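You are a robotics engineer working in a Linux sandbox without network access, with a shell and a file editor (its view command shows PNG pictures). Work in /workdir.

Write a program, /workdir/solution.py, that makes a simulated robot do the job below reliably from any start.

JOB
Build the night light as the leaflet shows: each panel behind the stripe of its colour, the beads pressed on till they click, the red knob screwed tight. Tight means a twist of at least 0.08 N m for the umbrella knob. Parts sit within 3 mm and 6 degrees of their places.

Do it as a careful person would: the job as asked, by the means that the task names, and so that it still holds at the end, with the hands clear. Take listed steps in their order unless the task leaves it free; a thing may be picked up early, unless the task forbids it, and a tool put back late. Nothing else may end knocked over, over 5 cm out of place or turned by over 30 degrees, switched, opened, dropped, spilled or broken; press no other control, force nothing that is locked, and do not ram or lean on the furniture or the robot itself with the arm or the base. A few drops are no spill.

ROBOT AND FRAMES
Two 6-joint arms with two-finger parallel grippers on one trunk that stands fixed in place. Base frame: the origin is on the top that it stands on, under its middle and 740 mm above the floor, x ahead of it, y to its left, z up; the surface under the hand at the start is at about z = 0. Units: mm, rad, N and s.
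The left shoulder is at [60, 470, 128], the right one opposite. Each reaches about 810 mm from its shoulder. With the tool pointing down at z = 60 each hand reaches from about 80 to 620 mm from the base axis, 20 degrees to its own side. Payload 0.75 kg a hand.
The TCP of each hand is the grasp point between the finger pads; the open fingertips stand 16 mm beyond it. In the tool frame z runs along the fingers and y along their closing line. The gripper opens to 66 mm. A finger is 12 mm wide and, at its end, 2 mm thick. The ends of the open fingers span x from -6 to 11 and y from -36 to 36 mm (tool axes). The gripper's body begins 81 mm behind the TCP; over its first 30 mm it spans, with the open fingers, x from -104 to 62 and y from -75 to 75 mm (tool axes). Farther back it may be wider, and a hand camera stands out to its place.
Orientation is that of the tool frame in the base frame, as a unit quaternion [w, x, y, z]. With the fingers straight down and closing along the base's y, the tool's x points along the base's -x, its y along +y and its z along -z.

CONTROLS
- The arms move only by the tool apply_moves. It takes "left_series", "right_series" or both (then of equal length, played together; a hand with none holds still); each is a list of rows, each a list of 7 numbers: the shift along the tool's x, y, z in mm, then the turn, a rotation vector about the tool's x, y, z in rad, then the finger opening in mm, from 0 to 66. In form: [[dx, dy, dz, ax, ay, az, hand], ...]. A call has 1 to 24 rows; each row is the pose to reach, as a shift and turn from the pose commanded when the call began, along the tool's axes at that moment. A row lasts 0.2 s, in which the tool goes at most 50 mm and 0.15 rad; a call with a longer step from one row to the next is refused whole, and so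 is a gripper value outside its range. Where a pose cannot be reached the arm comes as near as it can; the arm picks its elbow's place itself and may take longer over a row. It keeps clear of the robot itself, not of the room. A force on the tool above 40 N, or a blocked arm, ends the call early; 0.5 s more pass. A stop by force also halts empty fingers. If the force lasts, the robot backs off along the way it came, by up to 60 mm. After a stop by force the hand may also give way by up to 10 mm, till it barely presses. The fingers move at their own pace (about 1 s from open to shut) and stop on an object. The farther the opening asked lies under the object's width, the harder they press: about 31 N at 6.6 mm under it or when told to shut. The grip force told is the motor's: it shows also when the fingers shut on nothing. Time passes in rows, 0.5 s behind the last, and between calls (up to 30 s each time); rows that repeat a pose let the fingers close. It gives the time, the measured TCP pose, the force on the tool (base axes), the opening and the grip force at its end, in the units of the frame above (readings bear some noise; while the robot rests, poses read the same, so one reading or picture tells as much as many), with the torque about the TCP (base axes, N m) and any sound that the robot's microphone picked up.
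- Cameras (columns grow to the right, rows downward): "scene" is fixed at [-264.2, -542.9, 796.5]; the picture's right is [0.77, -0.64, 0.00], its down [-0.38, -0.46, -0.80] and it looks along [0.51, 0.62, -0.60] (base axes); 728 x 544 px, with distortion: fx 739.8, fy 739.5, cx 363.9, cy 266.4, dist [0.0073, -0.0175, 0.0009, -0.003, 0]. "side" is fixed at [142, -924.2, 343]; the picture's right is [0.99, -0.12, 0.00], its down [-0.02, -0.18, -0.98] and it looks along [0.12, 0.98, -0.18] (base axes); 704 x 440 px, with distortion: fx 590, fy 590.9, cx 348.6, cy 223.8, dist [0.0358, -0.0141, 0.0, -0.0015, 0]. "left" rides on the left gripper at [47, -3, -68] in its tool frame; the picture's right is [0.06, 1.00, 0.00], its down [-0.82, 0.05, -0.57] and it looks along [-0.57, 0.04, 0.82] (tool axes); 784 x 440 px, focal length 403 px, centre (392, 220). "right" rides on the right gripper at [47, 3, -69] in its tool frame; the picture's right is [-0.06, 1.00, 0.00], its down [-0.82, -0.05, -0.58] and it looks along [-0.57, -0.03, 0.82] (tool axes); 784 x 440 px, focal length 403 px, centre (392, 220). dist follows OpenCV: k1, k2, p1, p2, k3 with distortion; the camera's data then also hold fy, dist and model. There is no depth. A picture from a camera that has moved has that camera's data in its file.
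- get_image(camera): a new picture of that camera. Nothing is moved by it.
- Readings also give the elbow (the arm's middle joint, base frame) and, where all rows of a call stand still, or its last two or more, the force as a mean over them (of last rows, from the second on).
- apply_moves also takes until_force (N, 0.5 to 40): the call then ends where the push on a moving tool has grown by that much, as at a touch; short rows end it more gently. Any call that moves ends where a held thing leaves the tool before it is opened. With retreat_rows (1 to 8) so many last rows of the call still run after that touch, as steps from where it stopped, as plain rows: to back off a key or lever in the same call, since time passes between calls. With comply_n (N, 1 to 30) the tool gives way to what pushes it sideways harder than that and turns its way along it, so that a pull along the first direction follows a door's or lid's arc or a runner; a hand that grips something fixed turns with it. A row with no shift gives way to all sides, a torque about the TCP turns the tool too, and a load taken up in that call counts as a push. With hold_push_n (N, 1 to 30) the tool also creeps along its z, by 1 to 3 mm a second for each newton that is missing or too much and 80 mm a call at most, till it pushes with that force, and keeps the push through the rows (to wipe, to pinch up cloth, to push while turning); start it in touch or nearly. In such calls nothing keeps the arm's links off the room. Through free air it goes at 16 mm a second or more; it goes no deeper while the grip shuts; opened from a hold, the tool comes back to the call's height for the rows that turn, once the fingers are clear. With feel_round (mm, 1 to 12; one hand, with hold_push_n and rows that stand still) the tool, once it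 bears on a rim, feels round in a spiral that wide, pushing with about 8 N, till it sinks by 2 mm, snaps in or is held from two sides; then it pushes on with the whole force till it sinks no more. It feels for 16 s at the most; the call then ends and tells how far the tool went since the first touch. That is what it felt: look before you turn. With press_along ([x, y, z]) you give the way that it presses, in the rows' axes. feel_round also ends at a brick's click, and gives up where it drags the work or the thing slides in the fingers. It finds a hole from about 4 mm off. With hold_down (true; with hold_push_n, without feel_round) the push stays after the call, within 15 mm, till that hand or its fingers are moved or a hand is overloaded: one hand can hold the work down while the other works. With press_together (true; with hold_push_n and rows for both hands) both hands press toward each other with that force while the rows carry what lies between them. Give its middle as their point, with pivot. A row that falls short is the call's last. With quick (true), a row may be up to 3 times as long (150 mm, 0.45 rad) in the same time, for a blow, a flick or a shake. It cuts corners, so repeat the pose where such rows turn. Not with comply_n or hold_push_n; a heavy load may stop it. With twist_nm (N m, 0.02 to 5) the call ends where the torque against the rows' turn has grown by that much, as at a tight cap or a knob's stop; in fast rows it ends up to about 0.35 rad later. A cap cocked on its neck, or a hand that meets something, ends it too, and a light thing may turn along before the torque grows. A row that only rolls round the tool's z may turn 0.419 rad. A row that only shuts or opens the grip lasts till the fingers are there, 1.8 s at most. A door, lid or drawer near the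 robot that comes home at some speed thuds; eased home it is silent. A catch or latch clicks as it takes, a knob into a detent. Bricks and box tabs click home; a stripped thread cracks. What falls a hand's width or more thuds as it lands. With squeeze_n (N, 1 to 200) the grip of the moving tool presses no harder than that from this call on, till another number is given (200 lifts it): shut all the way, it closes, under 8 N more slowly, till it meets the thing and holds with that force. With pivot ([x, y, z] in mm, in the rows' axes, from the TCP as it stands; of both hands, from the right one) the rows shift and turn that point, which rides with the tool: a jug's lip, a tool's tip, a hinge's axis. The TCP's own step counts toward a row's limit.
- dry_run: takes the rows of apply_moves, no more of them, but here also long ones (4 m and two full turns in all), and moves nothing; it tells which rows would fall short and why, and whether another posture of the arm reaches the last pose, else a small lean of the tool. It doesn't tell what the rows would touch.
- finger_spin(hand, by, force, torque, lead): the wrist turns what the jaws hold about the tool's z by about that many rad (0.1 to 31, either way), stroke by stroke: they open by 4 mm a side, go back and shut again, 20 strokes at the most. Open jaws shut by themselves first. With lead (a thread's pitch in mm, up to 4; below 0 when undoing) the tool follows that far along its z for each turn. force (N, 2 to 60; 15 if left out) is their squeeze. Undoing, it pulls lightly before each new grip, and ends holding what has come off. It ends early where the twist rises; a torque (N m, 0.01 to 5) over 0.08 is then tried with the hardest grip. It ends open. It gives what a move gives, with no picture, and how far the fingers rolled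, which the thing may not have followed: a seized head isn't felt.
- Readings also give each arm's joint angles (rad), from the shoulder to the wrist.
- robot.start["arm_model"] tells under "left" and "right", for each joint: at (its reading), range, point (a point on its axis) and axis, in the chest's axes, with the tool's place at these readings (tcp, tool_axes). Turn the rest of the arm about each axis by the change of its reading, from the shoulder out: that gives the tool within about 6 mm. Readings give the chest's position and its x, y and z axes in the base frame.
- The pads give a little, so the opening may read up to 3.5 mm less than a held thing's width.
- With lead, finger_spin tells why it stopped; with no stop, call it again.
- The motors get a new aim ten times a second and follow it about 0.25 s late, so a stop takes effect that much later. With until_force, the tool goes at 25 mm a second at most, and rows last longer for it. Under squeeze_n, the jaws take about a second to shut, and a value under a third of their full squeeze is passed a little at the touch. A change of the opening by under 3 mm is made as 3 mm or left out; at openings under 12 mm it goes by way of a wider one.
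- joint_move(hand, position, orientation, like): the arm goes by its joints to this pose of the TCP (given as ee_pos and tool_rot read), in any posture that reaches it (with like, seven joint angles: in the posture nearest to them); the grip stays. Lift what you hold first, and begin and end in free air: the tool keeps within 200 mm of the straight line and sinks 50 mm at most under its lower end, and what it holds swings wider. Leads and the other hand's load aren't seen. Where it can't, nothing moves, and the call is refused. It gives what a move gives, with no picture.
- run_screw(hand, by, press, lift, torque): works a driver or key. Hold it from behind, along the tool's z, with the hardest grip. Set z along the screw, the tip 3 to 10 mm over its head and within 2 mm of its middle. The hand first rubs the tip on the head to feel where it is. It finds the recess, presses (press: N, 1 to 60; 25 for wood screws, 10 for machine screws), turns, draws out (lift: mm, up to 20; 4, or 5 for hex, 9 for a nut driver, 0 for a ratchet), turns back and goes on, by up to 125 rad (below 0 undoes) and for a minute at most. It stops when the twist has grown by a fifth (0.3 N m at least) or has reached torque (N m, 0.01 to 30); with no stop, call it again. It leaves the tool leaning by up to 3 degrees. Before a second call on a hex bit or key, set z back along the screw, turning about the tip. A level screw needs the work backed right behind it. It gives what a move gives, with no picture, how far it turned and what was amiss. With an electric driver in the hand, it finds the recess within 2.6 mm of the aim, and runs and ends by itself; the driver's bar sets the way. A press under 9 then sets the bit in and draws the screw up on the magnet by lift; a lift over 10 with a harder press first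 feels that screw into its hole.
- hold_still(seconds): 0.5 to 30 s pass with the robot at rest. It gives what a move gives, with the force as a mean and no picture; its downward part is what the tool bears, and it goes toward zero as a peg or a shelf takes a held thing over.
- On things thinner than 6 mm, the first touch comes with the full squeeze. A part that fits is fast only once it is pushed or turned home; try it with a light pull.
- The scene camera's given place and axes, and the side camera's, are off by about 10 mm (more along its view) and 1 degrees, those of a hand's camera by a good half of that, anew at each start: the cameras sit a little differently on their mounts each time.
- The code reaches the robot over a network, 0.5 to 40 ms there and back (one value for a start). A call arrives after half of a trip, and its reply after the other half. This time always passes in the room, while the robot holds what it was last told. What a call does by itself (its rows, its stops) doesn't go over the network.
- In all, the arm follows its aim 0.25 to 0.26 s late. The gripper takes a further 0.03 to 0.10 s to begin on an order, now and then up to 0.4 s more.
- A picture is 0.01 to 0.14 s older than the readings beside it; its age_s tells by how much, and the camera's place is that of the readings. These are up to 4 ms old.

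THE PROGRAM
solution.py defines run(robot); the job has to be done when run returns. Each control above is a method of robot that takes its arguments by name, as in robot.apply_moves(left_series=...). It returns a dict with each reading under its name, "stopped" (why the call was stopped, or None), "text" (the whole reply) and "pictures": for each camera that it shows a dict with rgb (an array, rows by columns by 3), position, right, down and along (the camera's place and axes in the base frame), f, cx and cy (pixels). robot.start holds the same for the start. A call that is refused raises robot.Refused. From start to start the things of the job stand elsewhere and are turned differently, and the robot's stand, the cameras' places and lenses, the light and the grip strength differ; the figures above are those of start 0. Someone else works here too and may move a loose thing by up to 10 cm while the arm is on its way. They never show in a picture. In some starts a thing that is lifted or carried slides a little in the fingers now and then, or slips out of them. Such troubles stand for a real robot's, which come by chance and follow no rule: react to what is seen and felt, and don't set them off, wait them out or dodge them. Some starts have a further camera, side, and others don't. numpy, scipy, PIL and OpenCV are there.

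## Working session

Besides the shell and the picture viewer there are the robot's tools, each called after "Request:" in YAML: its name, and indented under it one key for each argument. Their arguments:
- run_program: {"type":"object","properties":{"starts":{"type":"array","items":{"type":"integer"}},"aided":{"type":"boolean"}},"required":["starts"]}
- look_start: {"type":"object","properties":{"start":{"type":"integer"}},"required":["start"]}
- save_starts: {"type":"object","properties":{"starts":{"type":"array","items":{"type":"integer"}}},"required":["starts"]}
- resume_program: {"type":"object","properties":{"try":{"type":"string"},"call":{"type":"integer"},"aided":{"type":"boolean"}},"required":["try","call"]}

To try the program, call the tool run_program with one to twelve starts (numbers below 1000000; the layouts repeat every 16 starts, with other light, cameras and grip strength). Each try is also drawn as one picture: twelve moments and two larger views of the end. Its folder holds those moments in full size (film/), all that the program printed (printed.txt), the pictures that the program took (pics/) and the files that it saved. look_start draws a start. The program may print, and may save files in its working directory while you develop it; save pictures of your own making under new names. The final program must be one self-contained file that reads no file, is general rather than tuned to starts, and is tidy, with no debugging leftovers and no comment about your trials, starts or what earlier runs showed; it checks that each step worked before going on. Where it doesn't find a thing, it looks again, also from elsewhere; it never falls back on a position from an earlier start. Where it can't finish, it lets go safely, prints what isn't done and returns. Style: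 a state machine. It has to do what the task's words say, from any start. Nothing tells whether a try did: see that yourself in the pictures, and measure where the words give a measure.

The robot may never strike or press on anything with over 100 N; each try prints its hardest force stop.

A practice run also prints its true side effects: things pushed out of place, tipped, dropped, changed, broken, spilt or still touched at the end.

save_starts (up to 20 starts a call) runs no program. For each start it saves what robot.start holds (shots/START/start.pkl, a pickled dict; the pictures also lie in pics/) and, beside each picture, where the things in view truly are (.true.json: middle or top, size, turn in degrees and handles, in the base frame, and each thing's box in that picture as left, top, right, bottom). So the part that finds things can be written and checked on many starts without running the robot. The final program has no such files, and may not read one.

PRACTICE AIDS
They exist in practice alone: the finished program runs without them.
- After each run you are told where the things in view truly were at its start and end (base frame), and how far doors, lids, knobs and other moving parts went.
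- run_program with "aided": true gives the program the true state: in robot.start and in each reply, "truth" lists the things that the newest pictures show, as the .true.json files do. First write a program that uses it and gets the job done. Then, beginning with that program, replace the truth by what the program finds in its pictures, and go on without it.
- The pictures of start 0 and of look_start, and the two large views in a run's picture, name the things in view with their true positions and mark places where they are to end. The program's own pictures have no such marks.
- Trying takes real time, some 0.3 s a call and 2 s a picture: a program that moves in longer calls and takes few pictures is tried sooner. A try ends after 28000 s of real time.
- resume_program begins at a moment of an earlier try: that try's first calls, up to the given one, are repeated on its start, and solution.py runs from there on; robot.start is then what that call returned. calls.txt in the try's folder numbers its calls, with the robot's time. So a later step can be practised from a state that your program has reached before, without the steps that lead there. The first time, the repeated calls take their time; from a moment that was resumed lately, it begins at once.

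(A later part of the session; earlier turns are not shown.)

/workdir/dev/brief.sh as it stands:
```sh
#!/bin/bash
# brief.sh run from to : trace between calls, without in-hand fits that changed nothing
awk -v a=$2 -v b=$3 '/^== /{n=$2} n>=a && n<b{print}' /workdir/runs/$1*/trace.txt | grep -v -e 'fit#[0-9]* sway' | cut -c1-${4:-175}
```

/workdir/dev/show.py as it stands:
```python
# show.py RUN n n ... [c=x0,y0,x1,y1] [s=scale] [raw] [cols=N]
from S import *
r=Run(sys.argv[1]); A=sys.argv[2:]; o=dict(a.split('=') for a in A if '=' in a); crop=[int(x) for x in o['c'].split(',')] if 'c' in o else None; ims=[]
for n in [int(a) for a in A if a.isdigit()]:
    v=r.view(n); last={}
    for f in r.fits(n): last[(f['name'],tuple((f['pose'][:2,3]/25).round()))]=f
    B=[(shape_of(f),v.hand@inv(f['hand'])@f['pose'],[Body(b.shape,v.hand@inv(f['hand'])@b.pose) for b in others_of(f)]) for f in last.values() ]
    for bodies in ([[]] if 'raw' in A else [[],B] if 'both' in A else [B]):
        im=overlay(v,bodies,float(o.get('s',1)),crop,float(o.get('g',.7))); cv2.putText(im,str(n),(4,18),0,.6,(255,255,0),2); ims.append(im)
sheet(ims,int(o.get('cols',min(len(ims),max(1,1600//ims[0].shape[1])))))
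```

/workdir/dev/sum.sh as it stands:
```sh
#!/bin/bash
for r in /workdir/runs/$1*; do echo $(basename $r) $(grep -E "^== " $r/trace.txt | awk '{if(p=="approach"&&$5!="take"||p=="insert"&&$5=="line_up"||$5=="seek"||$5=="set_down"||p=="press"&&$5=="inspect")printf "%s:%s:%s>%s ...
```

Request:
run_program:
  starts: [85,86,87,88,89,90,91,92,93,94,95,96]

```text
start 85: the program ran to its end; ended at 791 s after 522 calls; force stops 0; side effects: none; picture: runs/031_start85/film.png
truly, at the start (base frame, mm): battery light middle [142.0, 75.0, 21.0], turned -85.0 degrees; corner post middle [222.0, 315.0, 64.0], turned -90.0 degrees; corner post middle [274.0, 315.0, 64.0], turned -90.0 degrees; corner post middle [326.0, 315.0, 64.0], turned -90.0 degrees; corner post middle [378.0, 315.0, 64.0], turned -90.0 degrees; side panel middle [321.0, 410.0, 48.0], turned -90.0 degrees; side panel middle [237.0, 410.0, 48.0], turned -90.0 degrees; side panel middle [363.0, 410.0, 48.0], turned -90.0 degrees; side panel middle [279.0, 410.0, 48.0], turned -90.0 degrees; roof plate middle [476.0, -53.0, 15.0], turned -103.0 degrees; cap bead middle [138.0, 249.0, 9.0], turned -83.0 degrees; cap bead middle [177.0, 236.0, 9.0], turned -61.0 degrees; cap bead middle [148.0, 165.0, 9.0], turned 156.0 degrees; cap bead middle [268.0, 71.0, 9.0], turned -82.0 degrees; umbrella knob middle [225.0, -12.0, 18.0], turned 126.0 degrees; paint case middle [310.0, -445.0, 26.0], turned -90.0 degrees
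truly, at the end (base frame, mm): battery light middle [300.0, 185.0, 26.0], turned -51.0 degrees; corner post middle [343.0, 226.0, 66.0], turned -91.0 degrees; corner post middle [259.0, 228.0, 66.0], turned -91.0 degrees; corner post middle [257.0, 144.0, 66.0], turned -91.0 degrees; corner post middle [341.0, 142.0, 66.0], turned -91.0 degrees; side panel middle [342.0, 184.0, 63.0], turned -92.0 degrees; side panel middle [299.0, 143.0, 63.0], turned 178.0 degrees; side panel middle [258.0, 186.0, 63.0], turned -92.0 degrees; roof plate middle [300.0, 185.0, 123.0], turned -92.0 degrees; cap bead middle [259.0, 228.0, 123.0], turned -53.0 degrees; cap bead middle [341.0, 142.0, 123.0], turned 13.0 degrees; cap bead middle [343.0, 226.0, 123.0], turned -175.0 degrees; cap bead middle [257.0, 144.0, 123.0], turned -69.0 degrees; umbrella knob middle [300.0, 185.0, 147.0], turned 147.0 degrees; paint case middle [310.0, -445.0, 26.0], turned -90.0 degrees; night light base middle [300.0, 185.0, 9.0], turned -91.0 degrees
The night light is built.
left 0 calls 522 sim 790.8 real 1089

start 86: the program ran to its end; ended at 808 s after 523 calls; force stops 0; side effects: none; picture: runs/031_start86/film.png
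truly, at the start (base frame, mm): battery light middle [135.0, 112.0, 21.0], turned -79.0 degrees; corner post middle [222.0, 315.0, 64.0], turned -90.0 degrees; corner post middle [274.0, 315.0, 64.0], turned -90.0 degrees; corner post middle [326.0, 315.0, 64.0], turned -90.0 degrees; corner post middle [378.0, 315.0, 64.0], turned -90.0 degrees; side panel middle [321.0, 410.0, 48.0], turned -90.0 degrees; side panel middle [237.0, 410.0, 48.0], turned -90.0 degrees; side panel middle [363.0, 410.0, 48.0], turned -90.0 degrees; side panel middle [279.0, 410.0, 48.0], turned -90.0 degrees; roof plate middle [313.0, -85.0, 15.0], turned -80.0 degrees; cap bead middle [139.0, 195.0, 9.0], turned 108.0 degrees; cap bead middle [157.0, 231.0, 9.0], turned 12.0 degrees; cap bead middle [294.0, 48.0, 9.0], turned -105.0 degrees; cap bead middle [205.0, 39.0, 9.0], turned -70.0 degrees; umbrella knob middle [144.0, 32.0, 18.0], turned 157.0 degrees; paint case middle [310.0, -445.0, 26.0], turned -90.0 degrees
truly, at the end (base frame, mm): battery light middle [300.0, 184.0, 26.0], turned -50.0 degrees; corner post middle [259.0, 228.0, 66.0], turned -90.0 degrees; corner post middle [257.0, 144.0, 66.0], turned -91.0 degrees; corner post middle [341.0, 142.0, 66.0], turned -91.0 degrees; side panel middle [342.0, 183.0, 63.0], turned 88.0 degrees; side panel middle [302.0, 227.0, 63.0], turned 178.0 degrees; side panel middle [299.0, 143.0, 63.0], turned 178.0 degrees; side panel middle [258.0, 186.0, 63.0], turned -92.0 degrees; roof plate middle [300.0, 185.0, 123.0], turned -91.0 degrees; cap bead middle [343.0, 226.0, 123.0], turned 137.0 degrees; cap bead middle [341.0, 142.0, 123.0], turned 87.0 degrees; cap bead middle [257.0, 144.0, 123.0], turned -105.0 degrees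; cap bead middle [259.0, 228.0, 123.0], turned -40.0 degrees; umbrella knob middle [300.0, 185.0, 147.0], turned -168.0 degrees; paint case middle [310.0, -445.0, 26.0], turned -90.0 degrees; night light base middle [300.0, 185.0, 9.0], turned -91.0 degrees
The night light is built.
left 0 calls 523 sim 808.1 real 1091

start 87: the program ran to its end; ended at 786 s after 521 calls; force stops 0; side effects: none; picture: runs/031_start87/film.png
truly, at the start (base frame, mm): battery light middle [125.0, 131.0, 21.0], turned -89.0 degrees; corner post middle [222.0, 315.0, 64.0], turned -90.0 degrees; corner post middle [274.0, 315.0, 64.0], turned -90.0 degrees; corner post middle [326.0, 315.0, 64.0], turned -90.0 degrees; corner post middle [378.0, 315.0, 64.0], turned -90.0 degrees; side panel middle [321.0, 410.0, 48.0], turned -90.0 degrees; side panel middle [237.0, 410.0, 48.0], turned -90.0 degrees; side panel middle [363.0, 410.0, 48.0], turned -90.0 degrees; side panel middle [279.0, 410.0, 48.0], turned -90.0 degrees; roof plate middle [446.0, -35.0, 15.0], turned -154.0 degrees; cap bead middle [188.0, 392.0, 9.0], turned 152.0 degrees; cap bead middle [149.0, 198.0, 9.0], turned -128.0 degrees; cap bead middle [159.0, 254.0, 9.0], turned -93.0 degrees; cap bead middle [268.0, 15.0, 9.0], turned -110.0 degrees; umbrella knob middle [130.0, 54.0, 18.0], turned -81.0 degrees; paint case middle [310.0, -445.0, 26.0], turned -90.0 degrees
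truly, at the end (base frame, mm): battery light middle [301.0, 184.0, 26.0], turned -59.0 degrees; corner post middle [343.0, 226.0, 66.0], turned -89.0 degrees; corner post middle [259.0, 228.0, 66.0], turned -91.0 degrees; corner post middle [257.0, 144.0, 66.0], turned -91.0 degrees; corner post middle [341.0, 142.0, 66.0], turned -91.0 degrees; side panel middle [342.0, 184.0, 63.0], turned 88.0 degrees; side panel middle [301.0, 227.0, 63.0], turned -2.0 degrees; side panel middle [299.0, 143.0, 63.0], turned -2.0 degrees; side panel middle [258.0, 185.0, 63.0], turned -92.0 degrees; roof plate middle [300.0, 184.0, 123.0], turned 179.0 degrees; cap bead middle [259.0, 228.0, 123.0], turned 137.0 degrees; cap bead middle [257.0, 144.0, 123.0], turned -113.0 degrees; cap bead middle [341.0, 142.0, 123.0], turned -4.0 degrees; cap bead middle [343.0, 227.0, 123.0], turned -79.0 degrees; umbrella knob middle [300.0, 184.0, 147.0], turned -61.0 degrees; paint case middle [310.0, -445.0, 26.0], turned -90.0 degrees
The night light is built.
left 0 calls 521 sim 786.3 real 1083

start 88: the program ran to its end; ended at 752 s after 516 calls; force stops 0; side effects: none; picture: runs/031_start88/film.png
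truly, at the start (base frame, mm): battery light middle [153.0, 63.0, 21.0], turned -114.0 degrees; corner post middle [222.0, 315.0, 64.0], turned -90.0 degrees; corner post middle [274.0, 315.0, 64.0], turned -90.0 degrees; corner post middle [326.0, 315.0, 64.0], turned -90.0 degrees; corner post middle [378.0, 315.0, 64.0], turned -90.0 degrees; side panel middle [321.0, 410.0, 48.0], turned -90.0 degrees; side panel middle [237.0, 410.0, 48.0], turned -90.0 degrees; side panel middle [363.0, 410.0, 48.0], turned -90.0 degrees; side panel middle [279.0, 410.0, 48.0], turned -90.0 degrees; roof plate middle [470.0, -54.0, 15.0], turned -176.0 degrees; cap bead middle [86.0, 279.0, 9.0], turned 115.0 degrees; cap bead middle [162.0, 242.0, 9.0], turned -73.0 degrees; cap bead middle [162.0, 176.0, 9.0], turned -123.0 degrees; cap bead middle [263.0, 10.0, 9.0], turned 86.0 degrees; umbrella knob middle [217.0, -48.0, 18.0], turned -70.0 degrees; night light base middle [300.0, 185.0, 9.0], turned -90.0 degrees
truly, at the end (base frame, mm): battery light middle [299.0, 184.0, 26.0], turned -83.0 degrees; corner post middle [341.0, 226.0, 66.0], turned -89.0 degrees; corner post middle [258.0, 226.0, 66.0], turned -90.0 degrees; corner post middle [257.0, 142.0, 66.0], turned -90.0 degrees; corner post middle [341.0, 142.0, 66.0], turned -90.0 degrees; side panel middle [341.0, 184.0, 63.0], turned -91.0 degrees; side panel middle [300.0, 226.0, 63.0], turned -1.0 degrees; side panel middle [299.0, 142.0, 63.0], turned -1.0 degrees; side panel middle [257.0, 185.0, 63.0], turned -91.0 degrees; roof plate middle [299.0, 185.0, 123.0], turned 179.0 degrees; cap bead middle [258.0, 226.0, 123.0], turned 144.0 degrees; cap bead middle [341.0, 142.0, 123.0], turned 16.0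 degrees; cap bead middle [257.0, 143.0, 123.0], turned -48.0 degrees; cap bead middle [341.0, 226.0, 123.0], turned 117.0 degrees; umbrella knob middle [299.0, 185.0, 147.0], turned -45.0 degrees; paint case middle [310.0, -445.0, 26.0], turned -90.0 degrees
The night light is built.
left 0 calls 516 sim 752.3 real 1068

start 89: the program ran to its end; ended at 799 s after 811 calls; force stops 0; side effects: none; picture: runs/031_start89/film.png
truly, at the start (base frame, mm): battery light middle [232.0, 54.0, 21.0], turned -83.0 degrees; corner post middle [222.0, 315.0, 64.0], turned -90.0 degrees; corner post middle [274.0, 315.0, 64.0], turned -90.0 degrees; corner post middle [326.0, 315.0, 64.0], turned -90.0 degrees; corner post middle [378.0, 315.0, 64.0], turned -90.0 degrees; side panel middle [321.0, 410.0, 48.0], turned -90.0 degrees; side panel middle [237.0, 410.0, 48.0], turned -90.0 degrees; side panel middle [363.0, 410.0, 48.0], turned -90.0 degrees; side panel middle [279.0, 410.0, 48.0], turned -90.0 degrees; roof plate middle [376.0, -70.0, 15.0], turned 37.0 degrees; cap bead middle [110.0, 193.0, 9.0], turned 155.0 degrees; cap bead middle [167.0, 225.0, 9.0], turned -86.0 degrees; cap bead middle [198.0, 262.0, 9.0], turned -104.0 degrees; cap bead middle [185.0, 110.0, 9.0], turned -64.0 degrees; umbrella knob middle [141.0, 42.0, 18.0], turned -126.0 degrees; long divider middle [300.0, -188.0, 14.0], turned 0.0 degrees
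truly, at the end (base frame, mm): battery light middle [318.0, 184.0, 31.0], turned -46.0 degrees; corner post middle [359.0, 226.0, 75.0], turned -90.0 degrees; corner post middle [273.0, 226.0, 67.0], turned -90.0 degrees; corner post middle [294.0, 213.0, 30.0], turned 152.0 degrees; corner post middle [356.0, 142.0, 74.0], turned -89.0 degrees; side panel middle [321.0, 419.0, 55.0], turned 91.0 degrees; side panel middle [237.0, 410.0, 48.0], turned -90.0 degrees; side panel middle [363.0, 410.0, 48.0], turned -90.0 degrees; side panel middle [279.0, 410.0, 48.0], turned -90.0 degrees; roof plate middle [376.0, -70.0, 15.0], turned 37.0 degrees; cap bead middle [110.0, 193.0, 9.0], turned 155.0 degrees; cap bead middle [167.0, 225.0, 9.0], turned -86.0 degrees; cap bead middle [198.0, 262.0, 9.0], turned -104.0 degrees; cap bead middle [185.0, 110.0, 9.0], turned -64.0 degrees; umbrella knob middle [141.0, 42.0, 18.0], turned -126.0 degrees; night light base middle [320.0, 184.0, 14.0], turned -90.0 degrees
blue panel, inspect: the part does not sit right
blue panel, insert: the part has shifted in the fingers
blue panel, insert: the part has shifted in the fingers
blue panel, recover: the part has shifted in the fingers
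blue panel, recover: the part has shifted in the fingers
blue panel, insert: the part does not go in
blue panel, insert: the part does not go in
blue panel, insert: the part does not go in
blue panel, insert: the part has shifted in the fingers
blue panel, recover: the part has shifted in the fingers
Not done: blue panel, green panel, yellow panel, pink panel, roof, bead, bead, bead, bead, knob
left 10 calls 811 sim 799.4 real 1314

start 90: the program ran to its end; ended at 770 s after 532 calls; force stops 0; side effects: none; picture: runs/031_start90/film.png
truly, at the start (base frame, mm): battery light middle [124.0, 168.0, 21.0], turned -108.0 degrees; corner post middle [222.0, 315.0, 64.0], turned -90.0 degrees; corner post middle [274.0, 315.0, 64.0], turned -90.0 degrees; corner post middle [326.0, 315.0, 64.0], turned -90.0 degrees; corner post middle [378.0, 315.0, 64.0], turned -90.0 degrees; side panel middle [321.0, 410.0, 48.0], turned -90.0 degrees; side panel middle [237.0, 410.0, 48.0], turned -90.0 degrees; side panel middle [363.0, 410.0, 48.0], turned -90.0 degrees; side panel middle [279.0, 410.0, 48.0], turned -90.0 degrees; roof plate middle [360.0, -44.0, 15.0], turned -160.0 degrees; cap bead middle [115.0, 260.0, 9.0], turned -126.0 degrees; cap bead middle [173.0, 252.0, 9.0], turned -101.0 degrees; cap bead middle [137.0, 222.0, 9.0], turned 76.0 degrees; cap bead middle [170.0, 90.0, 9.0], turned -79.0 degrees; umbrella knob middle [211.0, -13.0, 18.0], turned -95.0 degrees; paint case middle [310.0, -445.0, 26.0], turned -90.0 degrees
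truly, at the end (base frame, mm): battery light middle [300.0, 185.0, 26.0], turned -81.0 degrees; corner post middle [343.0, 226.0, 66.0], turned -91.0 degrees; corner post middle [259.0, 228.0, 66.0], turned -91.0 degrees; corner post middle [257.0, 144.0, 66.0], turned -91.0 degrees; corner post middle [341.0, 142.0, 66.0], turned -90.0 degrees; side panel middle [342.0, 184.0, 63.0], turned 88.0 degrees; side panel middle [301.0, 227.0, 63.0], turned -2.0 degrees; side panel middle [298.0, 143.0, 63.0], turned -2.0 degrees; side panel middle [258.0, 187.0, 63.0], turned -92.0 degrees; roof plate middle [300.0, 185.0, 123.0], turned 178.0 degrees; cap bead middle [343.0, 226.0, 123.0], turned -97.0 degrees; cap bead middle [341.0, 142.0, 123.0], turned -12.0 degrees; cap bead middle [259.0, 228.0, 123.0], turned 106.0 degrees; cap bead middle [257.0, 144.0, 123.0], turned -49.0 degrees; umbrella knob middle [300.0, 185.0, 147.0], turned -61.0 degrees; paint case middle [310.0, -445.0, 26.0], turned -90.0 degrees
blue panel, take: the part has shifted in the fingers
The night light is built.
left 0 calls 532 sim 769.6 real 1103

start 91: the program ran to its end; ended at 780 s after 548 calls; force stops 0; side effects: none; picture: runs/031_start91/film.png
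truly, at the start (base frame, mm): battery light middle [137.0, 110.0, 21.0], turned -60.0 degrees; corner post middle [222.0, 315.0, 64.0], turned -90.0 degrees; corner post middle [274.0, 315.0, 64.0], turned -90.0 degrees; corner post middle [326.0, 315.0, 64.0], turned -90.0 degrees; corner post middle [378.0, 315.0, 64.0], turned -90.0 degrees; side panel middle [321.0, 410.0, 48.0], turned -90.0 degrees; side panel middle [237.0, 410.0, 48.0], turned -90.0 degrees; side panel middle [363.0, 410.0, 48.0], turned -90.0 degrees; side panel middle [279.0, 410.0, 48.0], turned -90.0 degrees; roof plate middle [345.0, -11.0, 15.0], turned -16.0 degrees; cap bead middle [156.0, 245.0, 9.0], turned -54.0 degrees; cap bead middle [196.0, 246.0, 9.0], turned -70.0 degrees; cap bead middle [153.0, 181.0, 9.0], turned 96.0 degrees; cap bead middle [208.0, 81.0, 9.0], turned -88.0 degrees; umbrella knob middle [226.0, 28.0, 18.0], turned -80.0 degrees; night light base middle [300.0, 185.0, 9.0], turned -90.0 degrees
truly, at the end (base frame, mm): battery light middle [300.0, 185.0, 26.0], turned -14.0 degrees; corner post middle [343.0, 226.0, 66.0], turned -91.0 degrees; corner post middle [259.0, 228.0, 66.0], turned -91.0 degrees; corner post middle [257.0, 144.0, 66.0], turned -90.0 degrees; corner post middle [341.0, 142.0, 66.0], turned -91.0 degrees; side panel middle [342.0, 184.0, 63.0], turned 88.0 degrees; side panel middle [300.0, 227.0, 63.0], turned -1.0 degrees; side panel middle [299.0, 143.0, 63.0], turned -1.0 degrees; side panel middle [258.0, 186.0, 63.0], turned -92.0 degrees; roof plate middle [300.0, 185.0, 123.0], turned -1.0 degrees; cap bead middle [259.0, 228.0, 123.0], turned 36.0 degrees; cap bead middle [341.0, 142.0, 123.0], turned -72.0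 degrees; cap bead middle [343.0, 226.0, 123.0], turned 126.0 degrees; cap bead middle [257.0, 144.0, 123.0], turned -73.0 degrees; umbrella knob middle [300.0, 185.0, 147.0], turned -61.0 degrees; paint case middle [310.0, -445.0, 26.0], turned -90.0 degrees
The night light is built.
left 0 calls 548 sim 779.7 real 1102

start 92: the program ran to its end; ended at 818 s after 650 calls; force stops 0; side effects: none; picture: runs/031_start92/film.png
truly, at the start (base frame, mm): battery light middle [130.0, 139.0, 21.0], turned -65.0 degrees; corner post middle [222.0, 315.0, 64.0], turned -90.0 degrees; corner post middle [274.0, 315.0, 64.0], turned -90.0 degrees; corner post middle [326.0, 315.0, 64.0], turned -90.0 degrees; corner post middle [378.0, 315.0, 64.0], turned -90.0 degrees; side panel middle [321.0, 410.0, 48.0], turned -90.0 degrees; side panel middle [237.0, 410.0, 48.0], turned -90.0 degrees; side panel middle [363.0, 410.0, 48.0], turned -90.0 degrees; side panel middle [279.0, 410.0, 48.0], turned -90.0 degrees; roof plate middle [348.0, -31.0, 15.0], turned -23.0 degrees; cap bead middle [124.0, 215.0, 9.0], turned -75.0 degrees; cap bead middle [197.0, 207.0, 9.0], turned -105.0 degrees; cap bead middle [189.0, 73.0, 9.0], turned -101.0 degrees; cap bead middle [217.0, 25.0, 9.0], turned -102.0 degrees; umbrella knob middle [155.0, -12.0, 18.0], turned -116.0 degrees; paint case middle [310.0, -445.0, 26.0], turned -90.0 degrees
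truly, at the end (base frame, mm): battery light middle [301.0, 185.0, 26.0], turned -34.0 degrees; corner post middle [342.0, 227.0, 66.0], turned -90.0 degrees; corner post middle [258.0, 226.0, 66.0], turned -89.0 degrees; corner post middle [259.0, 142.0, 66.0], turned -90.0 degrees; corner post middle [343.0, 143.0, 66.0], turned -89.0 degrees; side panel middle [342.0, 185.0, 63.0], turned 90.0 degrees; side panel middle [300.0, 227.0, 63.0], turned -179.0 degrees; side panel middle [301.0, 143.0, 63.0], turned 0.0 degrees; side panel middle [259.0, 184.0, 63.0], turned -90.0 degrees; roof plate middle [301.0, 184.0, 123.0], turned 1.0 degrees; cap bead middle [258.0, 226.0, 123.0], turned -45.0 degrees; cap bead middle [343.0, 143.0, 123.0], turned -105.0 degrees; cap bead middle [259.0, 142.0, 123.0], turned -86.0 degrees; cap bead middle [342.0, 227.0, 123.0], turned -72.0 degrees; umbrella knob middle [45.0, 216.0, 15.0], turned -89.0 degrees; paint case middle [310.0, -445.0, 26.0], turned -90.0 degrees
knob, insert: the part has shifted in the fingers
knob, screw: the knob is not to be seen between the fingers
knob, regrip: the knob is not on the stud
knob, seek: the part is nowhere to be seen
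knob, seek: the part is nowhere to be seen
Not done: knob
left 1 calls 650 sim 817.8 real 1099

start 93: the program ran to its end; ended at 781 s after 647 calls; force stops 0; side effects: none; picture: runs/031_start93/film.png
truly, at the start (base frame, mm): battery light middle [118.0, 90.0, 21.0], turned -102.0 degrees; corner post middle [222.0, 315.0, 64.0], turned -90.0 degrees; corner post middle [274.0, 315.0, 64.0], turned -90.0 degrees; corner post middle [326.0, 315.0, 64.0], turned -90.0 degrees; corner post middle [378.0, 315.0, 64.0], turned -90.0 degrees; side panel middle [321.0, 410.0, 48.0], turned -90.0 degrees; side panel middle [237.0, 410.0, 48.0], turned -90.0 degrees; side panel middle [363.0, 410.0, 48.0], turned -90.0 degrees; side panel middle [279.0, 410.0, 48.0], turned -90.0 degrees; roof plate middle [334.0, 5.0, 15.0], turned -107.0 degrees; cap bead middle [110.0, 261.0, 9.0], turned 42.0 degrees; cap bead middle [180.0, 282.0, 9.0], turned 27.0 degrees; cap bead middle [156.0, 209.0, 9.0], turned -70.0 degrees; cap bead middle [195.0, 229.0, 9.0], turned -119.0 degrees; umbrella knob middle [199.0, 49.0, 18.0], turned -153.0 degrees; paint case middle [310.0, -445.0, 26.0], turned -90.0 degrees
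truly, at the end (base frame, mm): battery light middle [299.0, 186.0, 26.0], turned -71.0 degrees; corner post middle [342.0, 228.0, 66.0], turned -90.0 degrees; corner post middle [258.0, 228.0, 66.0], turned -90.0 degrees; corner post middle [258.0, 144.0, 66.0], turned 180.0 degrees; corner post middle [342.0, 144.0, 66.0], turned -90.0 degrees; side panel middle [342.0, 187.0, 63.0], turned -90.0 degrees; side panel middle [300.0, 228.0, 63.0], turned 0.0 degrees; side panel middle [300.0, 144.0, 63.0], turned 0.0 degrees; side panel middle [258.0, 186.0, 63.0], turned -90.0 degrees; roof plate middle [300.0, 186.0, 123.0], turned -90.0 degrees; cap bead middle [342.0, 228.0, 123.0], turned 71.0 degrees; cap bead middle [258.0, 144.0, 123.0], turned 105.0 degrees; cap bead middle [257.0, 228.0, 123.0], turned -40.0 degrees; cap bead middle [342.0, 144.0, 123.0], turned -103.0 degrees; umbrella knob middle [260.0, 167.0, 129.0], turned -144.0 degrees; paint case middle [310.0, -445.0, 26.0], turned -90.0 degrees
knob, screw: the knob is not to be seen between the fingers
knob, regrip: the knob is not on the stud
knob, choose: the part cannot be reached
knob, seek: the part is nowhere to be seen
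knob, seek: the part is nowhere to be seen
Not done: knob
left 1 calls 647 sim 781.5 real 1091

start 94: the program ran to its end; ended at 863 s after 558 calls; force stops 0; side effects: none; picture: runs/031_start94/film.png
truly, at the start (base frame, mm): battery light middle [164.0, 52.0, 21.0], turned 84.0 degrees; corner post middle [222.0, 315.0, 64.0], turned -90.0 degrees; corner post middle [274.0, 315.0, 64.0], turned -90.0 degrees; corner post middle [326.0, 315.0, 64.0], turned -90.0 degrees; corner post middle [378.0, 315.0, 64.0], turned -90.0 degrees; side panel middle [321.0, 410.0, 48.0], turned -90.0 degrees; side panel middle [237.0, 410.0, 48.0], turned -90.0 degrees; side panel middle [363.0, 410.0, 48.0], turned -90.0 degrees; side panel middle [279.0, 410.0, 48.0], turned -90.0 degrees; roof plate middle [337.0, -57.0, 15.0], turned -115.0 degrees; cap bead middle [133.0, 271.0, 9.0], turned -143.0 degrees; cap bead middle [178.0, 335.0, 9.0], turned -163.0 degrees; cap bead middle [189.0, 254.0, 9.0], turned -43.0 degrees; cap bead middle [263.0, 66.0, 9.0], turned -108.0 degrees; umbrella knob middle [101.0, 82.0, 18.0], turned 8.0 degrees; long divider middle [300.0, -188.0, 14.0], turned 0.0 degrees
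truly, at the end (base frame, mm): battery light middle [301.0, 185.0, 26.0], turned 112.0 degrees; corner post middle [343.0, 226.0, 66.0], turned -91.0 degrees; corner post middle [259.0, 228.0, 66.0], turned -91.0 degrees; corner post middle [257.0, 144.0, 66.0], turned -90.0 degrees; corner post middle [341.0, 142.0, 66.0], turned -91.0 degrees; side panel middle [342.0, 185.0, 63.0], turned 88.0 degrees; side panel middle [301.0, 227.0, 63.0], turned -2.0 degrees; side panel middle [299.0, 143.0, 63.0], turned -2.0 degrees; side panel middle [258.0, 187.0, 63.0], turned -92.0 degrees; roof plate middle [300.0, 185.0, 123.0], turned -92.0 degrees; cap bead middle [343.0, 226.0, 123.0], turned -113.0 degrees; cap bead middle [259.0, 228.0, 123.0], turned -179.0 degrees; cap bead middle [341.0, 142.0, 123.0], turned 47.0 degrees; cap bead middle [257.0, 144.0, 123.0], turned -107.0 degrees; umbrella knob middle [300.0, 185.0, 147.0], turned 74.0 degrees; paint case middle [310.0, -445.0, 26.0], turned -90.0 degrees
The night light is built.
left 0 calls 558 sim 863.4 real 1190

start 95: the program ran to its end; ended at 864 s after 569 calls; force stops 0; side effects: none; picture: runs/031_start95/film.png
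truly, at the start (base frame, mm): battery light middle [131.0, 175.0, 21.0], turned -53.0 degrees; corner post middle [222.0, 315.0, 64.0], turned -90.0 degrees; corner post middle [274.0, 315.0, 64.0], turned -90.0 degrees; corner post middle [326.0, 315.0, 64.0], turned -90.0 degrees; corner post middle [378.0, 315.0, 64.0], turned -90.0 degrees; side panel middle [321.0, 410.0, 48.0], turned -90.0 degrees; side panel middle [237.0, 410.0, 48.0], turned -90.0 degrees; side panel middle [363.0, 410.0, 48.0], turned -90.0 degrees; side panel middle [279.0, 410.0, 48.0], turned -90.0 degrees; roof plate middle [365.0, -27.0, 15.0], turned 67.0 degrees; cap bead middle [158.0, 304.0, 9.0], turned -77.0 degrees; cap bead middle [186.0, 249.0, 9.0], turned -109.0 degrees; cap bead middle [202.0, 165.0, 9.0], turned -96.0 degrees; cap bead middle [263.0, 81.0, 9.0], turned 7.0 degrees; umbrella knob middle [193.0, 65.0, 18.0], turned 151.0 degrees; paint case middle [310.0, -445.0, 26.0], turned -90.0 degrees
truly, at the end (base frame, mm): battery light middle [299.0, 185.0, 26.0], turned -24.0 degrees; corner post middle [342.0, 226.0, 66.0], turned -90.0 degrees; corner post middle [258.0, 227.0, 66.0], turned -90.0 degrees; corner post middle [257.0, 143.0, 66.0], turned -90.0 degrees; corner post middle [341.0, 142.0, 66.0], turned -90.0 degrees; side panel middle [341.0, 185.0, 63.0], turned 89.0 degrees; side panel middle [300.0, 227.0, 63.0], turned -1.0 degrees; side panel middle [299.0, 143.0, 63.0], turned -1.0 degrees; side panel middle [257.0, 186.0, 63.0], turned -91.0 degrees; roof plate middle [299.0, 185.0, 123.0], turned 89.0 degrees; cap bead middle [342.0, 226.0, 123.0], turned -47.0 degrees; cap bead middle [258.0, 227.0, 123.0], turned -34.0 degrees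; cap bead middle [341.0, 142.0, 123.0], turned -97.0 degrees; cap bead middle [257.0, 143.0, 123.0], turned 23.0 degrees; umbrella knob middle [299.0, 185.0, 147.0], turned 179.0 degrees; paint case middle [310.0, -445.0, 26.0], turned -90.0 degrees
The night light is built.
left 0 calls 569 sim 864.4 real 1196

start 96: the program ran to its end; ended at 880 s after 597 calls; force stops 0; side effects: none; picture: runs/031_start96/film.png
truly, at the start (base frame, mm): battery light middle [147.0, 48.0, 21.0], turned -29.0 degrees; corner post middle [222.0, 315.0, 64.0], turned -90.0 degrees; corner post middle [274.0, 315.0, 64.0], turned -90.0 degrees; corner post middle [326.0, 315.0, 64.0], turned -90.0 degrees; corner post middle [378.0, 315.0, 64.0], turned -90.0 degrees; side panel middle [321.0, 410.0, 48.0], turned -90.0 degrees; side panel middle [237.0, 410.0, 48.0], turned -90.0 degrees; side panel middle [363.0, 410.0, 48.0], turned -90.0 degrees; side panel middle [279.0, 410.0, 48.0], turned -90.0 degrees; roof plate middle [434.0, -50.0, 15.0], turned 43.0 degrees; cap bead middle [99.0, 237.0, 9.0], turned -3.0 degrees; cap bead middle [157.0, 247.0, 9.0], turned -117.0 degrees; cap bead middle [152.0, 171.0, 9.0], turned -55.0 degrees; cap bead middle [269.0, 21.0, 9.0], turned -111.0 degrees; umbrella knob middle [258.0, -86.0, 18.0], turned -98.0 degrees; paint case middle [310.0, -445.0, 26.0], turned -90.0 degrees
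truly, at the end (base frame, mm): battery light middle [300.0, 185.0, 26.0], turned 3.0 degrees; corner post middle [343.0, 226.0, 66.0], turned -89.0 degrees; corner post middle [259.0, 228.0, 66.0], turned -91.0 degrees; corner post middle [257.0, 144.0, 66.0], turned -91.0 degrees; corner post middle [341.0, 142.0, 66.0], turned -91.0 degrees; side panel middle [342.0, 183.0, 63.0], turned 88.0 degrees; side panel middle [301.0, 227.0, 63.0], turned 178.0 degrees; side panel middle [299.0, 143.0, 63.0], turned -2.0 degrees; side panel middle [258.0, 186.0, 63.0], turned -92.0 degrees; roof plate middle [300.0, 184.0, 123.0], turned -1.0 degrees; cap bead middle [343.0, 226.0, 123.0], turned 43.0 degrees; cap bead middle [257.0, 144.0, 123.0], turned -108.0 degrees; cap bead middle [341.0, 142.0, 123.0], turned -25.0 degrees; cap bead middle [259.0, 228.0, 123.0], turned -98.0 degrees; umbrella knob middle [300.0, 184.0, 147.0], turned -76.0 degrees; paint case middle [310.0, -445.0, 26.0], turned -90.0 degrees
blue panel, bring: the part has shifted in the fingers
The night light is built.
left 0 calls 597 sim 879.7 real 1224
```

```bash
cd /workdir/dev; sh sum.sh 031; n=$(grep -E "^== .* choose blue" ../runs/031_start89/trace.txt | head -1 | awk '{print $2}'); bash brief.sh 031_start89 $n $((n+62)) 190 | grep -v "locate_held.* \[[ -]*0\.[0-4][0-9]* *[ -]0\.[0-4][0-9]* *[ -]0\.[0-4][0-9]* *[ -]0\.[0-9]* *[ -]0\.[0-9]* "
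```

```text
031_start85 spins 4
031_start86 spins 4
031_start87 spins 4
031_start88 spins 3
031_start89 270:blue:insert>line_up 287:blue:insert>line_up 304:blue:insert>line_up 321:blue:insert>line_up 366:blue:insert>line_up 391:blue:insert>line_up 413:blue:insert>line_up 438:blue:insert>line_up 485:blue:insert>line_up 501:blue:insert>line_up 517:blue:insert>line_up 533:blue:insert>line_up 583:blue:insert>line_up 606:blue:insert>line_up 631:blue:insert>line_up 656:blue:insert>line_up 712:blue:insert>line_up 728:blue:insert>line_up 753:blue:insert>line_up 778:blue:insert>line_up spins
031_start90 spins 4
031_start91 spins 4
031_start92 529:knob:bring>set_down 564:knob:choose>seek 606:knob:choose>seek spins 1
031_start93 535:knob:insert>line_up 558:knob:choose>seek 562:knob:choose>seek 605:knob:choose>seek spins 1
031_start94 500:knob:bring>set_down spins 5
031_start95 509:knob:bring>set_down 541:knob:insert>line_up spins 4
031_start96 523:knob:bring>set_down 552:knob:insert>line_up 560:knob:insert>line_up 568:knob:insert>line_up spins 4
== 184 t=212 real=406 advance post 3
== 184 t=212 real=406 choose blue panel 0
== 184 t=212 real=406 approach blue panel 0
  move#185 travel x16 to [314.5 398.  115.3] err [ 0.63  0.46 -0.65  0.12  0.01 -0.15] F [ 5.4 -1.4  0. ] gap 23.2
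    fit#187 locate blue panel v1 s1.00 n115 [ 0.45 -0.02  0.13  0.13 -0.08  0.18]
    fit#187 locate blue panel v1 s1.00 n115 [ 0.45 -0.02  0.13  0.13 -0.08  0.18]
    fit#187 locate blue panel v1 s1.00 n115 [ 0.45 -0.02  0.13  0.13 -0.08  0.18]
== 187 t=217 real=412 take blue panel 0
  move#188 take x3 to [314.9 398.4  90.4] err [ 0.29  0.59  0.59 -0.06 -0.35 -0.08] F [0.3 0.3 2.3] gap 23.2
    fit#189 refit blue panel v1 s1.00 n127 [-0.11  0.23  0.57 -0.18 -0.11 -0.02]
  move#190 take x2 to [314.7 398.4  83.5] err [-0.42  0.82 -0.29  0.06 -0.14  0.33] F [1.  0.4 2.4] gap 23.2
    fit#191 refit blue panel v1 s0.99 n132 [ 0.16 -0.07  0.52 -0.21 -0.17  0.01]
  move#194 get_clear x2 to [314.6 398.1 104.4] err [ 0.83  0.31  0.57  0.01  0.07 -0.15] F [ 1.  -0.6 -3.1] gap 2.8
== 195 t=222 real=418 bring blue panel 0
  move#197 travel x48 to [336.5 198.  217.6] err [ 0.89 -0.67 -1.07  0.19 -0.12  0.05] F [-4.4  4.1 -2.1] gap 2.8 off [  1.07  -0.42 119.89]
    fit#199 locate_held blue panel v1 s0.98 n153 [-0.    0.02 -0.01  0.01 -0.02 -0.11]
    fit#199 review other v1 s0.95 n317 [-0.33 -0.05  0.23 -0.16  0.05 -0.02]
== 199 t=234 real=429 line_up blue panel 0
  move#200 line_up x4 to [336.3 198.2 194.4] err [ 0.14  0.73 -0.39  0.   -0.1  -0.06] F [0.1 0.3 2.4] gap 2.8 off [ 0.26  0.73 97.61]
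  move#201 line_up x2 to [336.3 198.2 188.9] err [ 0.26 -0.14 -0.8  -0.   -0.1  -0.07] F [ 0.7 -0.8  1.5] gap 2.8 off [ 0.38 -0.14 91.71]
    fit#202 locate_held blue panel v1 s0.99 n153 [-0.    0.01  0.01 -0.    0.   -0.01]
    fit#202 locate_held blue panel v1 s0.99 n152 [-0.01  0.    0.02  0.01  0.   -0.01]
    fit#202 review other v1 s0.95 n303 [-0.32 -0.33  0.1  -0.09 -0.1   0.05]
  move#203 line_up x2 to [336.3 198.4 194.4] err [-0.58 -0.55  0.22 -0.    0.05 -0.09] F [ 1.  -1.6 -3.2] gap 2.8 off [-0.67 -0.55 98.22]
  move#204 line_up x2 to [336.3 198.4 188.9] err [ 0.03 -0.24 -1.28  0.08 -0.02 -0.11] F [1.  0.  2.2] gap 2.8 off [ 0.04 -0.12 91.21]
    fit#205 locate_held blue panel v1 s0.99 n153 [-0. -0.  0. -0. -0. -0.]
    fit#205 locate_held blue panel v1 s0.99 n153 [-0.01 -0.    0.01  0.   -0.   -0.  ]
    fit#205 review other v1 s0.94 n305 [ 0.1  -0.02  0.25 -0.11 -0.15  0.03]
  move#206 line_up x2 to [336.3 198.4 194.6] err [-0.41 -0.38 -0.66 -0.    0.05 -0.12] F [ 0.6 -1.6 -3.7] gap 2.8 off [-0.51 -0.38 97.34]
  move#207 line_up x2 to [336.3 198.4 189.1] err [-0.2   0.33 -0.46  0.08 -0.03  0.19] F [0.4 0.4 2.3] gap 2.8 off [-0.12  0.45 92.03]
    fit#208 locate_held blue panel v1 s0.99 n153 [-0.01  0.    0.   -0.    0.    0.  ]
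    fit#208 locate_held blue panel v1 s0.99 n153 [-0.01  0.    0.01 -0.    0.    0.  ]
    fit#208 review other v1 s0.98 n300 [-0.44 -0.14  0.24 -0.08 -0.12  0.  ]
== 208 t=241 real=437 insert blue panel 0
  move#209 lower_to x2 to [335.9 198.3 182.6] err [-0.27  0.42 -1.06 -0.08 -0.04  0.33] F [ 0.4 -0.5  2.7] gap 2.8 off [-0.15  0.31 84.95]
    fit#210 locate_held blue panel v1 s0.99 n153 [-0.    0.    0.01 -0.03  0.   -0.  ]
    fit#210 locate_held blue panel v1 s0.99 n153 [-0.01  0.    0.01 -0.03  0.   -0.  ]
  move#211 lower_to x2 to [335.9 198.3 176.6] err [ 0.14  0.23 -0.45  0.09 -0.06  0.16] F [ 0.4 -0.3  1.8] gap 2.8 off [ 0.26  0.35 79.53]
    fit#212 locate_held blue panel v1 s0.98 n133 [ 0.   -0.    0.01  0.01 -0.01 -0.01]
    fit#212 locate_held blue panel v1 s0.98 n133 [-0.01 -0.    0.04  0.   -0.03 -0.01]
  move#213 lower_to x3 to [335.9 198.3 166.6] err [-0.04  0.26 -0.27  0.07 -0.05  0.14] F [ 1.1 -1.1  2.3] gap 2.8 off [ 0.06  0.36 69.72]
    fit#214 locate_held blue panel v1 s0.98 n130 [-0.02  0.    0.03  0.   -0.02  0.  ]
  move#215 lower_to x8 to [335.9 198.3 136.6] err [ 0.49  0.   -0.1  -0.03 -0.11 -0.1 ] F [0.  0.3 1.8] gap 2.8 off [ 0.62 -0.03 39.91]
    fit#216 locate_held blue panel v1 s0.96 n111 [ 0.    0.06  0.01 -0.18  0.    0.03]
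    fit#216 locate_held blue panel v1 s0.95 n111 [-0.    0.08  0.02 -0.27 -0.    0.01]
  move#217 lower_to x11 to [335.9 198.3  95.6] err [ 2.25  1.9   4.49 -0.22 -0.11  0.43] F [-0.7  2.1  9.4] gap 2.8 off [2.49 1.61 3.54]
  move#219 lower_to7 x2 to [335.7 198.3  95.6] err [ 1.85  1.5   2.12 -0.06 -0.16  0.46] F [-1.7  2.4 12.6] gap 2.8 off [2.18 1.42 1.14]
    fit#220 locate_held blue panel v1 s0.98 n66 [-0.    0.02 -0.03 -0.1  -0.02 -0.08]
  move#221 let_go x1 to [338.3 199.4  98. ] err [-0.7   0.51  0.13  0.18  0.14  0.12] F [-2.7  1.6  2.6] gap 2.8 off [2.11 1.6  1.55]
  move#223 let_go x3 to [337.9 199.5 131.2] err [ 0.05  0.02  0.6  -0.05 -0.11  0.08] F [ 0.6 -0.2 -4.4] gap 22.8
== 223 t=254 real=458 inspect blue panel 0
    fit#224 review other v1 s0.53 n674 [ 0.26  0.24  0.32 -0.32  0.11 -0.23]
    fit#224 locate_over blue panel v1 s0.44 n66 [ 0.61  1.36  0.43 -0.17  0.05 -1.83]
    fit#224 locate_over blue panel v1 s0.61 n75 [-0.24 -0.1   0.98  0.16 -0.03 -0.94]
    fit#224 splayed post v1 s0.83 n264 [-0.24 -1.69  0.85 -1.12  0.3  -0.6 ]
    fit#224 splayed post v1 s0.29 n59 [-0.01  0.    0.07  0.18 -0.05  0.07]
  >> blue panel, inspect: the part does not sit right
== 224 t=254 real=460 recover blue panel 0
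  move#225 get_clear x3 to [338.2 199.3 157. ] err [ 0.07 -0.2   0.11  0.13  0.13 -0.01] F [ 1.   0.  -3.4] gap 22.8
== 225 t=255 real=461 choose blue panel 0
== 225 t=255 real=461 approach blue panel 0
  move#227 travel x32 to [338.7 176.4 140.6] err [ 0.57  0.03  0.56 -0.06  0.04 -0.13] F [0.  0.2 2.4] gap 22.8
    fit#229 locate blue panel v1 s0.85 n94 [ 0.31 -0.37  0.35 -0.01  0.1  -0.56]
    fit#229 locate blue panel v1 s0.68 n98 [ 1.03 -0.42  0.4  -0.03  0.07  1.17]
    fit#229 locate blue panel v1 s0.86 n94 [ 2.64 -0.36  0.31 -0.01  0.14  1.15]
== 229 t=264 real=467 take blue panel 0
  move#230 take x3 to [338.7 173.6 115.8] err [ 0.55  0.97 -0.57  0.2   0.1  -0.12] F [ 1.3 -0.1  2.2] gap 22.8
    fit#231 refit blue panel v1 s0.76 n91 [ 0.99 -0.14 -0.29 -0.02  0.05 -0.27]
  move#232 take x2 to [338.7 172.7 108.2] err [ 0.16  0.47 -1.03  0.01  0.01  0.13] F [ 1.2 -0.9  2. ] gap 22.8
    fit#233 refit blue panel v1 s0.82 n91 [ 0.31 -0.25 -0.43 -0.02  0.   -0.02]
    fit#235 locate_held blue panel v1 s0.62 n91 [ 0.    0.13 -0.01  0.06 -0.02 -0.03]
    fit#235 locate_held blue panel v1 s0.85 n91 [ 0.01  0.16  0.52 -0.11  0.34 -0.02]
  move#236 get_clear x10 to [338.9 172.2 217.3] err [-0.3   0.36 -2.57  0.36  0.35  0.11] F [ 1.4 -1.8 -5.4] gap 2.8
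    fit#237 locate_held blue panel v1 s0.54 n156 [-0.   -0.36  0.45  0.63  0.36 -0.85]
    fit#237 locate_held blue panel v1 s0.62 n146 [-1.34 -0.25  1.37  0.45 -2.   -0.77]
    fit#237 locate_held blue panel v1 s0.65 n136 [-0.24 -0.39  0.19  1.08 -0.19 -0.28]
== 237 t=270 real=479 bring blue panel 0
  !! 238 apply_moves None heard: thud
  move#238 travel x1 to [336.4 171.9 222.7] err [-0.41 -0.01 -0.1  -0.14 -0.19  0.03] F [-4.   4.  -3.2] gap 2.8 off [ -0.13  -0.22 120.86]
    fit#240 locate_held blue panel v1 s0.65 n133 [ 0.   -0.04  0.08 -0.62  0.03 -0.02]
    fit#240 locate_held blue panel v1 s0.68 n146 [-0.14 -0.02  0.77 -0.79 -1.07 -0.09]
    fit#240 locate_held blue panel v1 s0.76 n76 [ 0.15 -0.26  0.   -0.1  -0.36 -0.21]
    fit#240 review other v1 s0.22 n306 [ 1.06  1.3   0.62  0.    0.1  -0.25]
== 240 t=273 real=483 line_up blue panel 0
  move#241 line_up x4 to [336.3 171.9 199.7] err [-0.38 -0.23  5.12 -0.56 -0.32 -0.07] F [ 4.  -4.9  6.2] gap 2.8 off [  0.1   -1.05 102.99]
  move#242 line_up x4 to [336.3 171.9 194.2] err [ 0.75 -1.13 10.49 -1.1  -1.23 -0.18] F [-0.1 -0.6 19.1] gap 2.9 off [  2.59  -2.75 102.76]
    fit#243 locate_held blue panel v1 s0.53 n133 [-0.   -0.02  0.    0.07 -0.    0.37]
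    fit#243 locate_held blue panel v1 s0.61 n133 [-0.01  0.34 -0.03 -1.27  0.03  0.52]
    fit#243 locate_held blue panel v1 s0.51 n127 [-0.   -0.01  0.22  0.22 -0.19  0.41]
    fit#243 locate_held blue panel v1 s0.56 n110 [-0.12  0.29 -0.28 -1.25 -0.22  0.59]
    fit#243 review other v1 s0.15 n299 [ 0.39  0.81 -0.61 -0.   -0.1  -0.17]
  move#244 line_up x1 to [336.4 171.8 199.7] err [ 0.   -1.38  4.95 -0.71 -0.52 -0.41] F [ 0.2 -0.4 14.6] gap 2.9 off [  0.86  -2.43 102.79]
  move#245 line_up x4 to [336.4 171.8 194.2] err [-0.1  -1.09 10.28 -1.11 -0.78 -0.42] F [-0.2 -1.1 18.9] gap 2.9 off [  1.13  -2.72 102.53]
    fit#246 locate_held blue panel v1 s0.68 n133 [-0.02 -0.07 -0.   -0.07  0.01 -0.11]
    fit#246 locate_held blue panel v1 s0.65 n124 [-0.07 -0.    0.06 -0.02 -0.02  0.03]
    fit#246 locate_held blue panel v1 s0.54 n131 [ 0.98  0.16 -1.42 -0.71  0.63  0.25]
    fit#246 review other v1 s0.16 n288 [ 0.11 -0.18 -0.66  0.04 -0.26 -0.31]
  move#247 line_up x1 to [336.3 171.8 199.7] err [-1.8  -0.45  4.78 -0.56 -0.46 -0.13] F [-3.1  2.   9.4] gap 2.8 off [ -1.09  -1.27 102.65]
  move#248 line_up x4 to [336.3 171.8 194.2] err [-0.21 -1.36 10.26 -1.19 -0.96 -0.32] F [-2.   2.9 18.2] gap 2.9 off [  1.27  -3.11 102.5 ]
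    fit#249 locate_held blue panel v1 s0.60 n133 [ 0.03 -0.    0.04  0.    0.04  0.09]
    fit#249 locate_held blue panel v1 s0.60 n133 [0.   0.02 0.11 0.02 0.05 0.14]
    fit#249 locate_held blue panel v1 s0.64 n137 [ 0.11 -0.   -0.93 -0.02  1.04  0.22]
    fit#249 review other v1 s0.17 n311 [ 0.56 -0.1  -0.47 -0.15 -0.09  0.01]
  move#250 line_up x1 to [336.3 171.8 199.8] err [-0.21 -1.38  4.94 -0.52 -0.37 -0.37] F [-3.7  3.3  6.1] gap 2.9 off [  0.42  -2.14 102.82]
  move#251 line_up x4 to [336.3 171.8 194.3] err [-0.3  -1.38 10.13 -1.15 -0.87 -0.4 ] F [ 0.9 -0.7 20.5] gap 2.9 off [  1.08  -3.08 102.38]
    fit#252 locate_held blue panel v1 s0.62 n133 [-0.    0.02  0.05  0.12  0.02 -0.03]
    fit#252 locate_held blue panel v1 s0.77 n137 [ 0.21 -0.05 -0.99 -0.18  0.91 -0.15]
    fit#252 locate_held blue panel v1 s0.77 n137 [ 0.21 -0.05 -0.99 -0.18  0.91 -0.15]
    fit#252 review other v1 s0.18 n314 [ 0.94 -0.69 -0.56 -0.03 -0.04 -0.08]
```

```bash
cd /workdir/dev; python3 show.py 031_start89 208 216 224 229 237 240 raw cols=2
```

```text
(no output)
```

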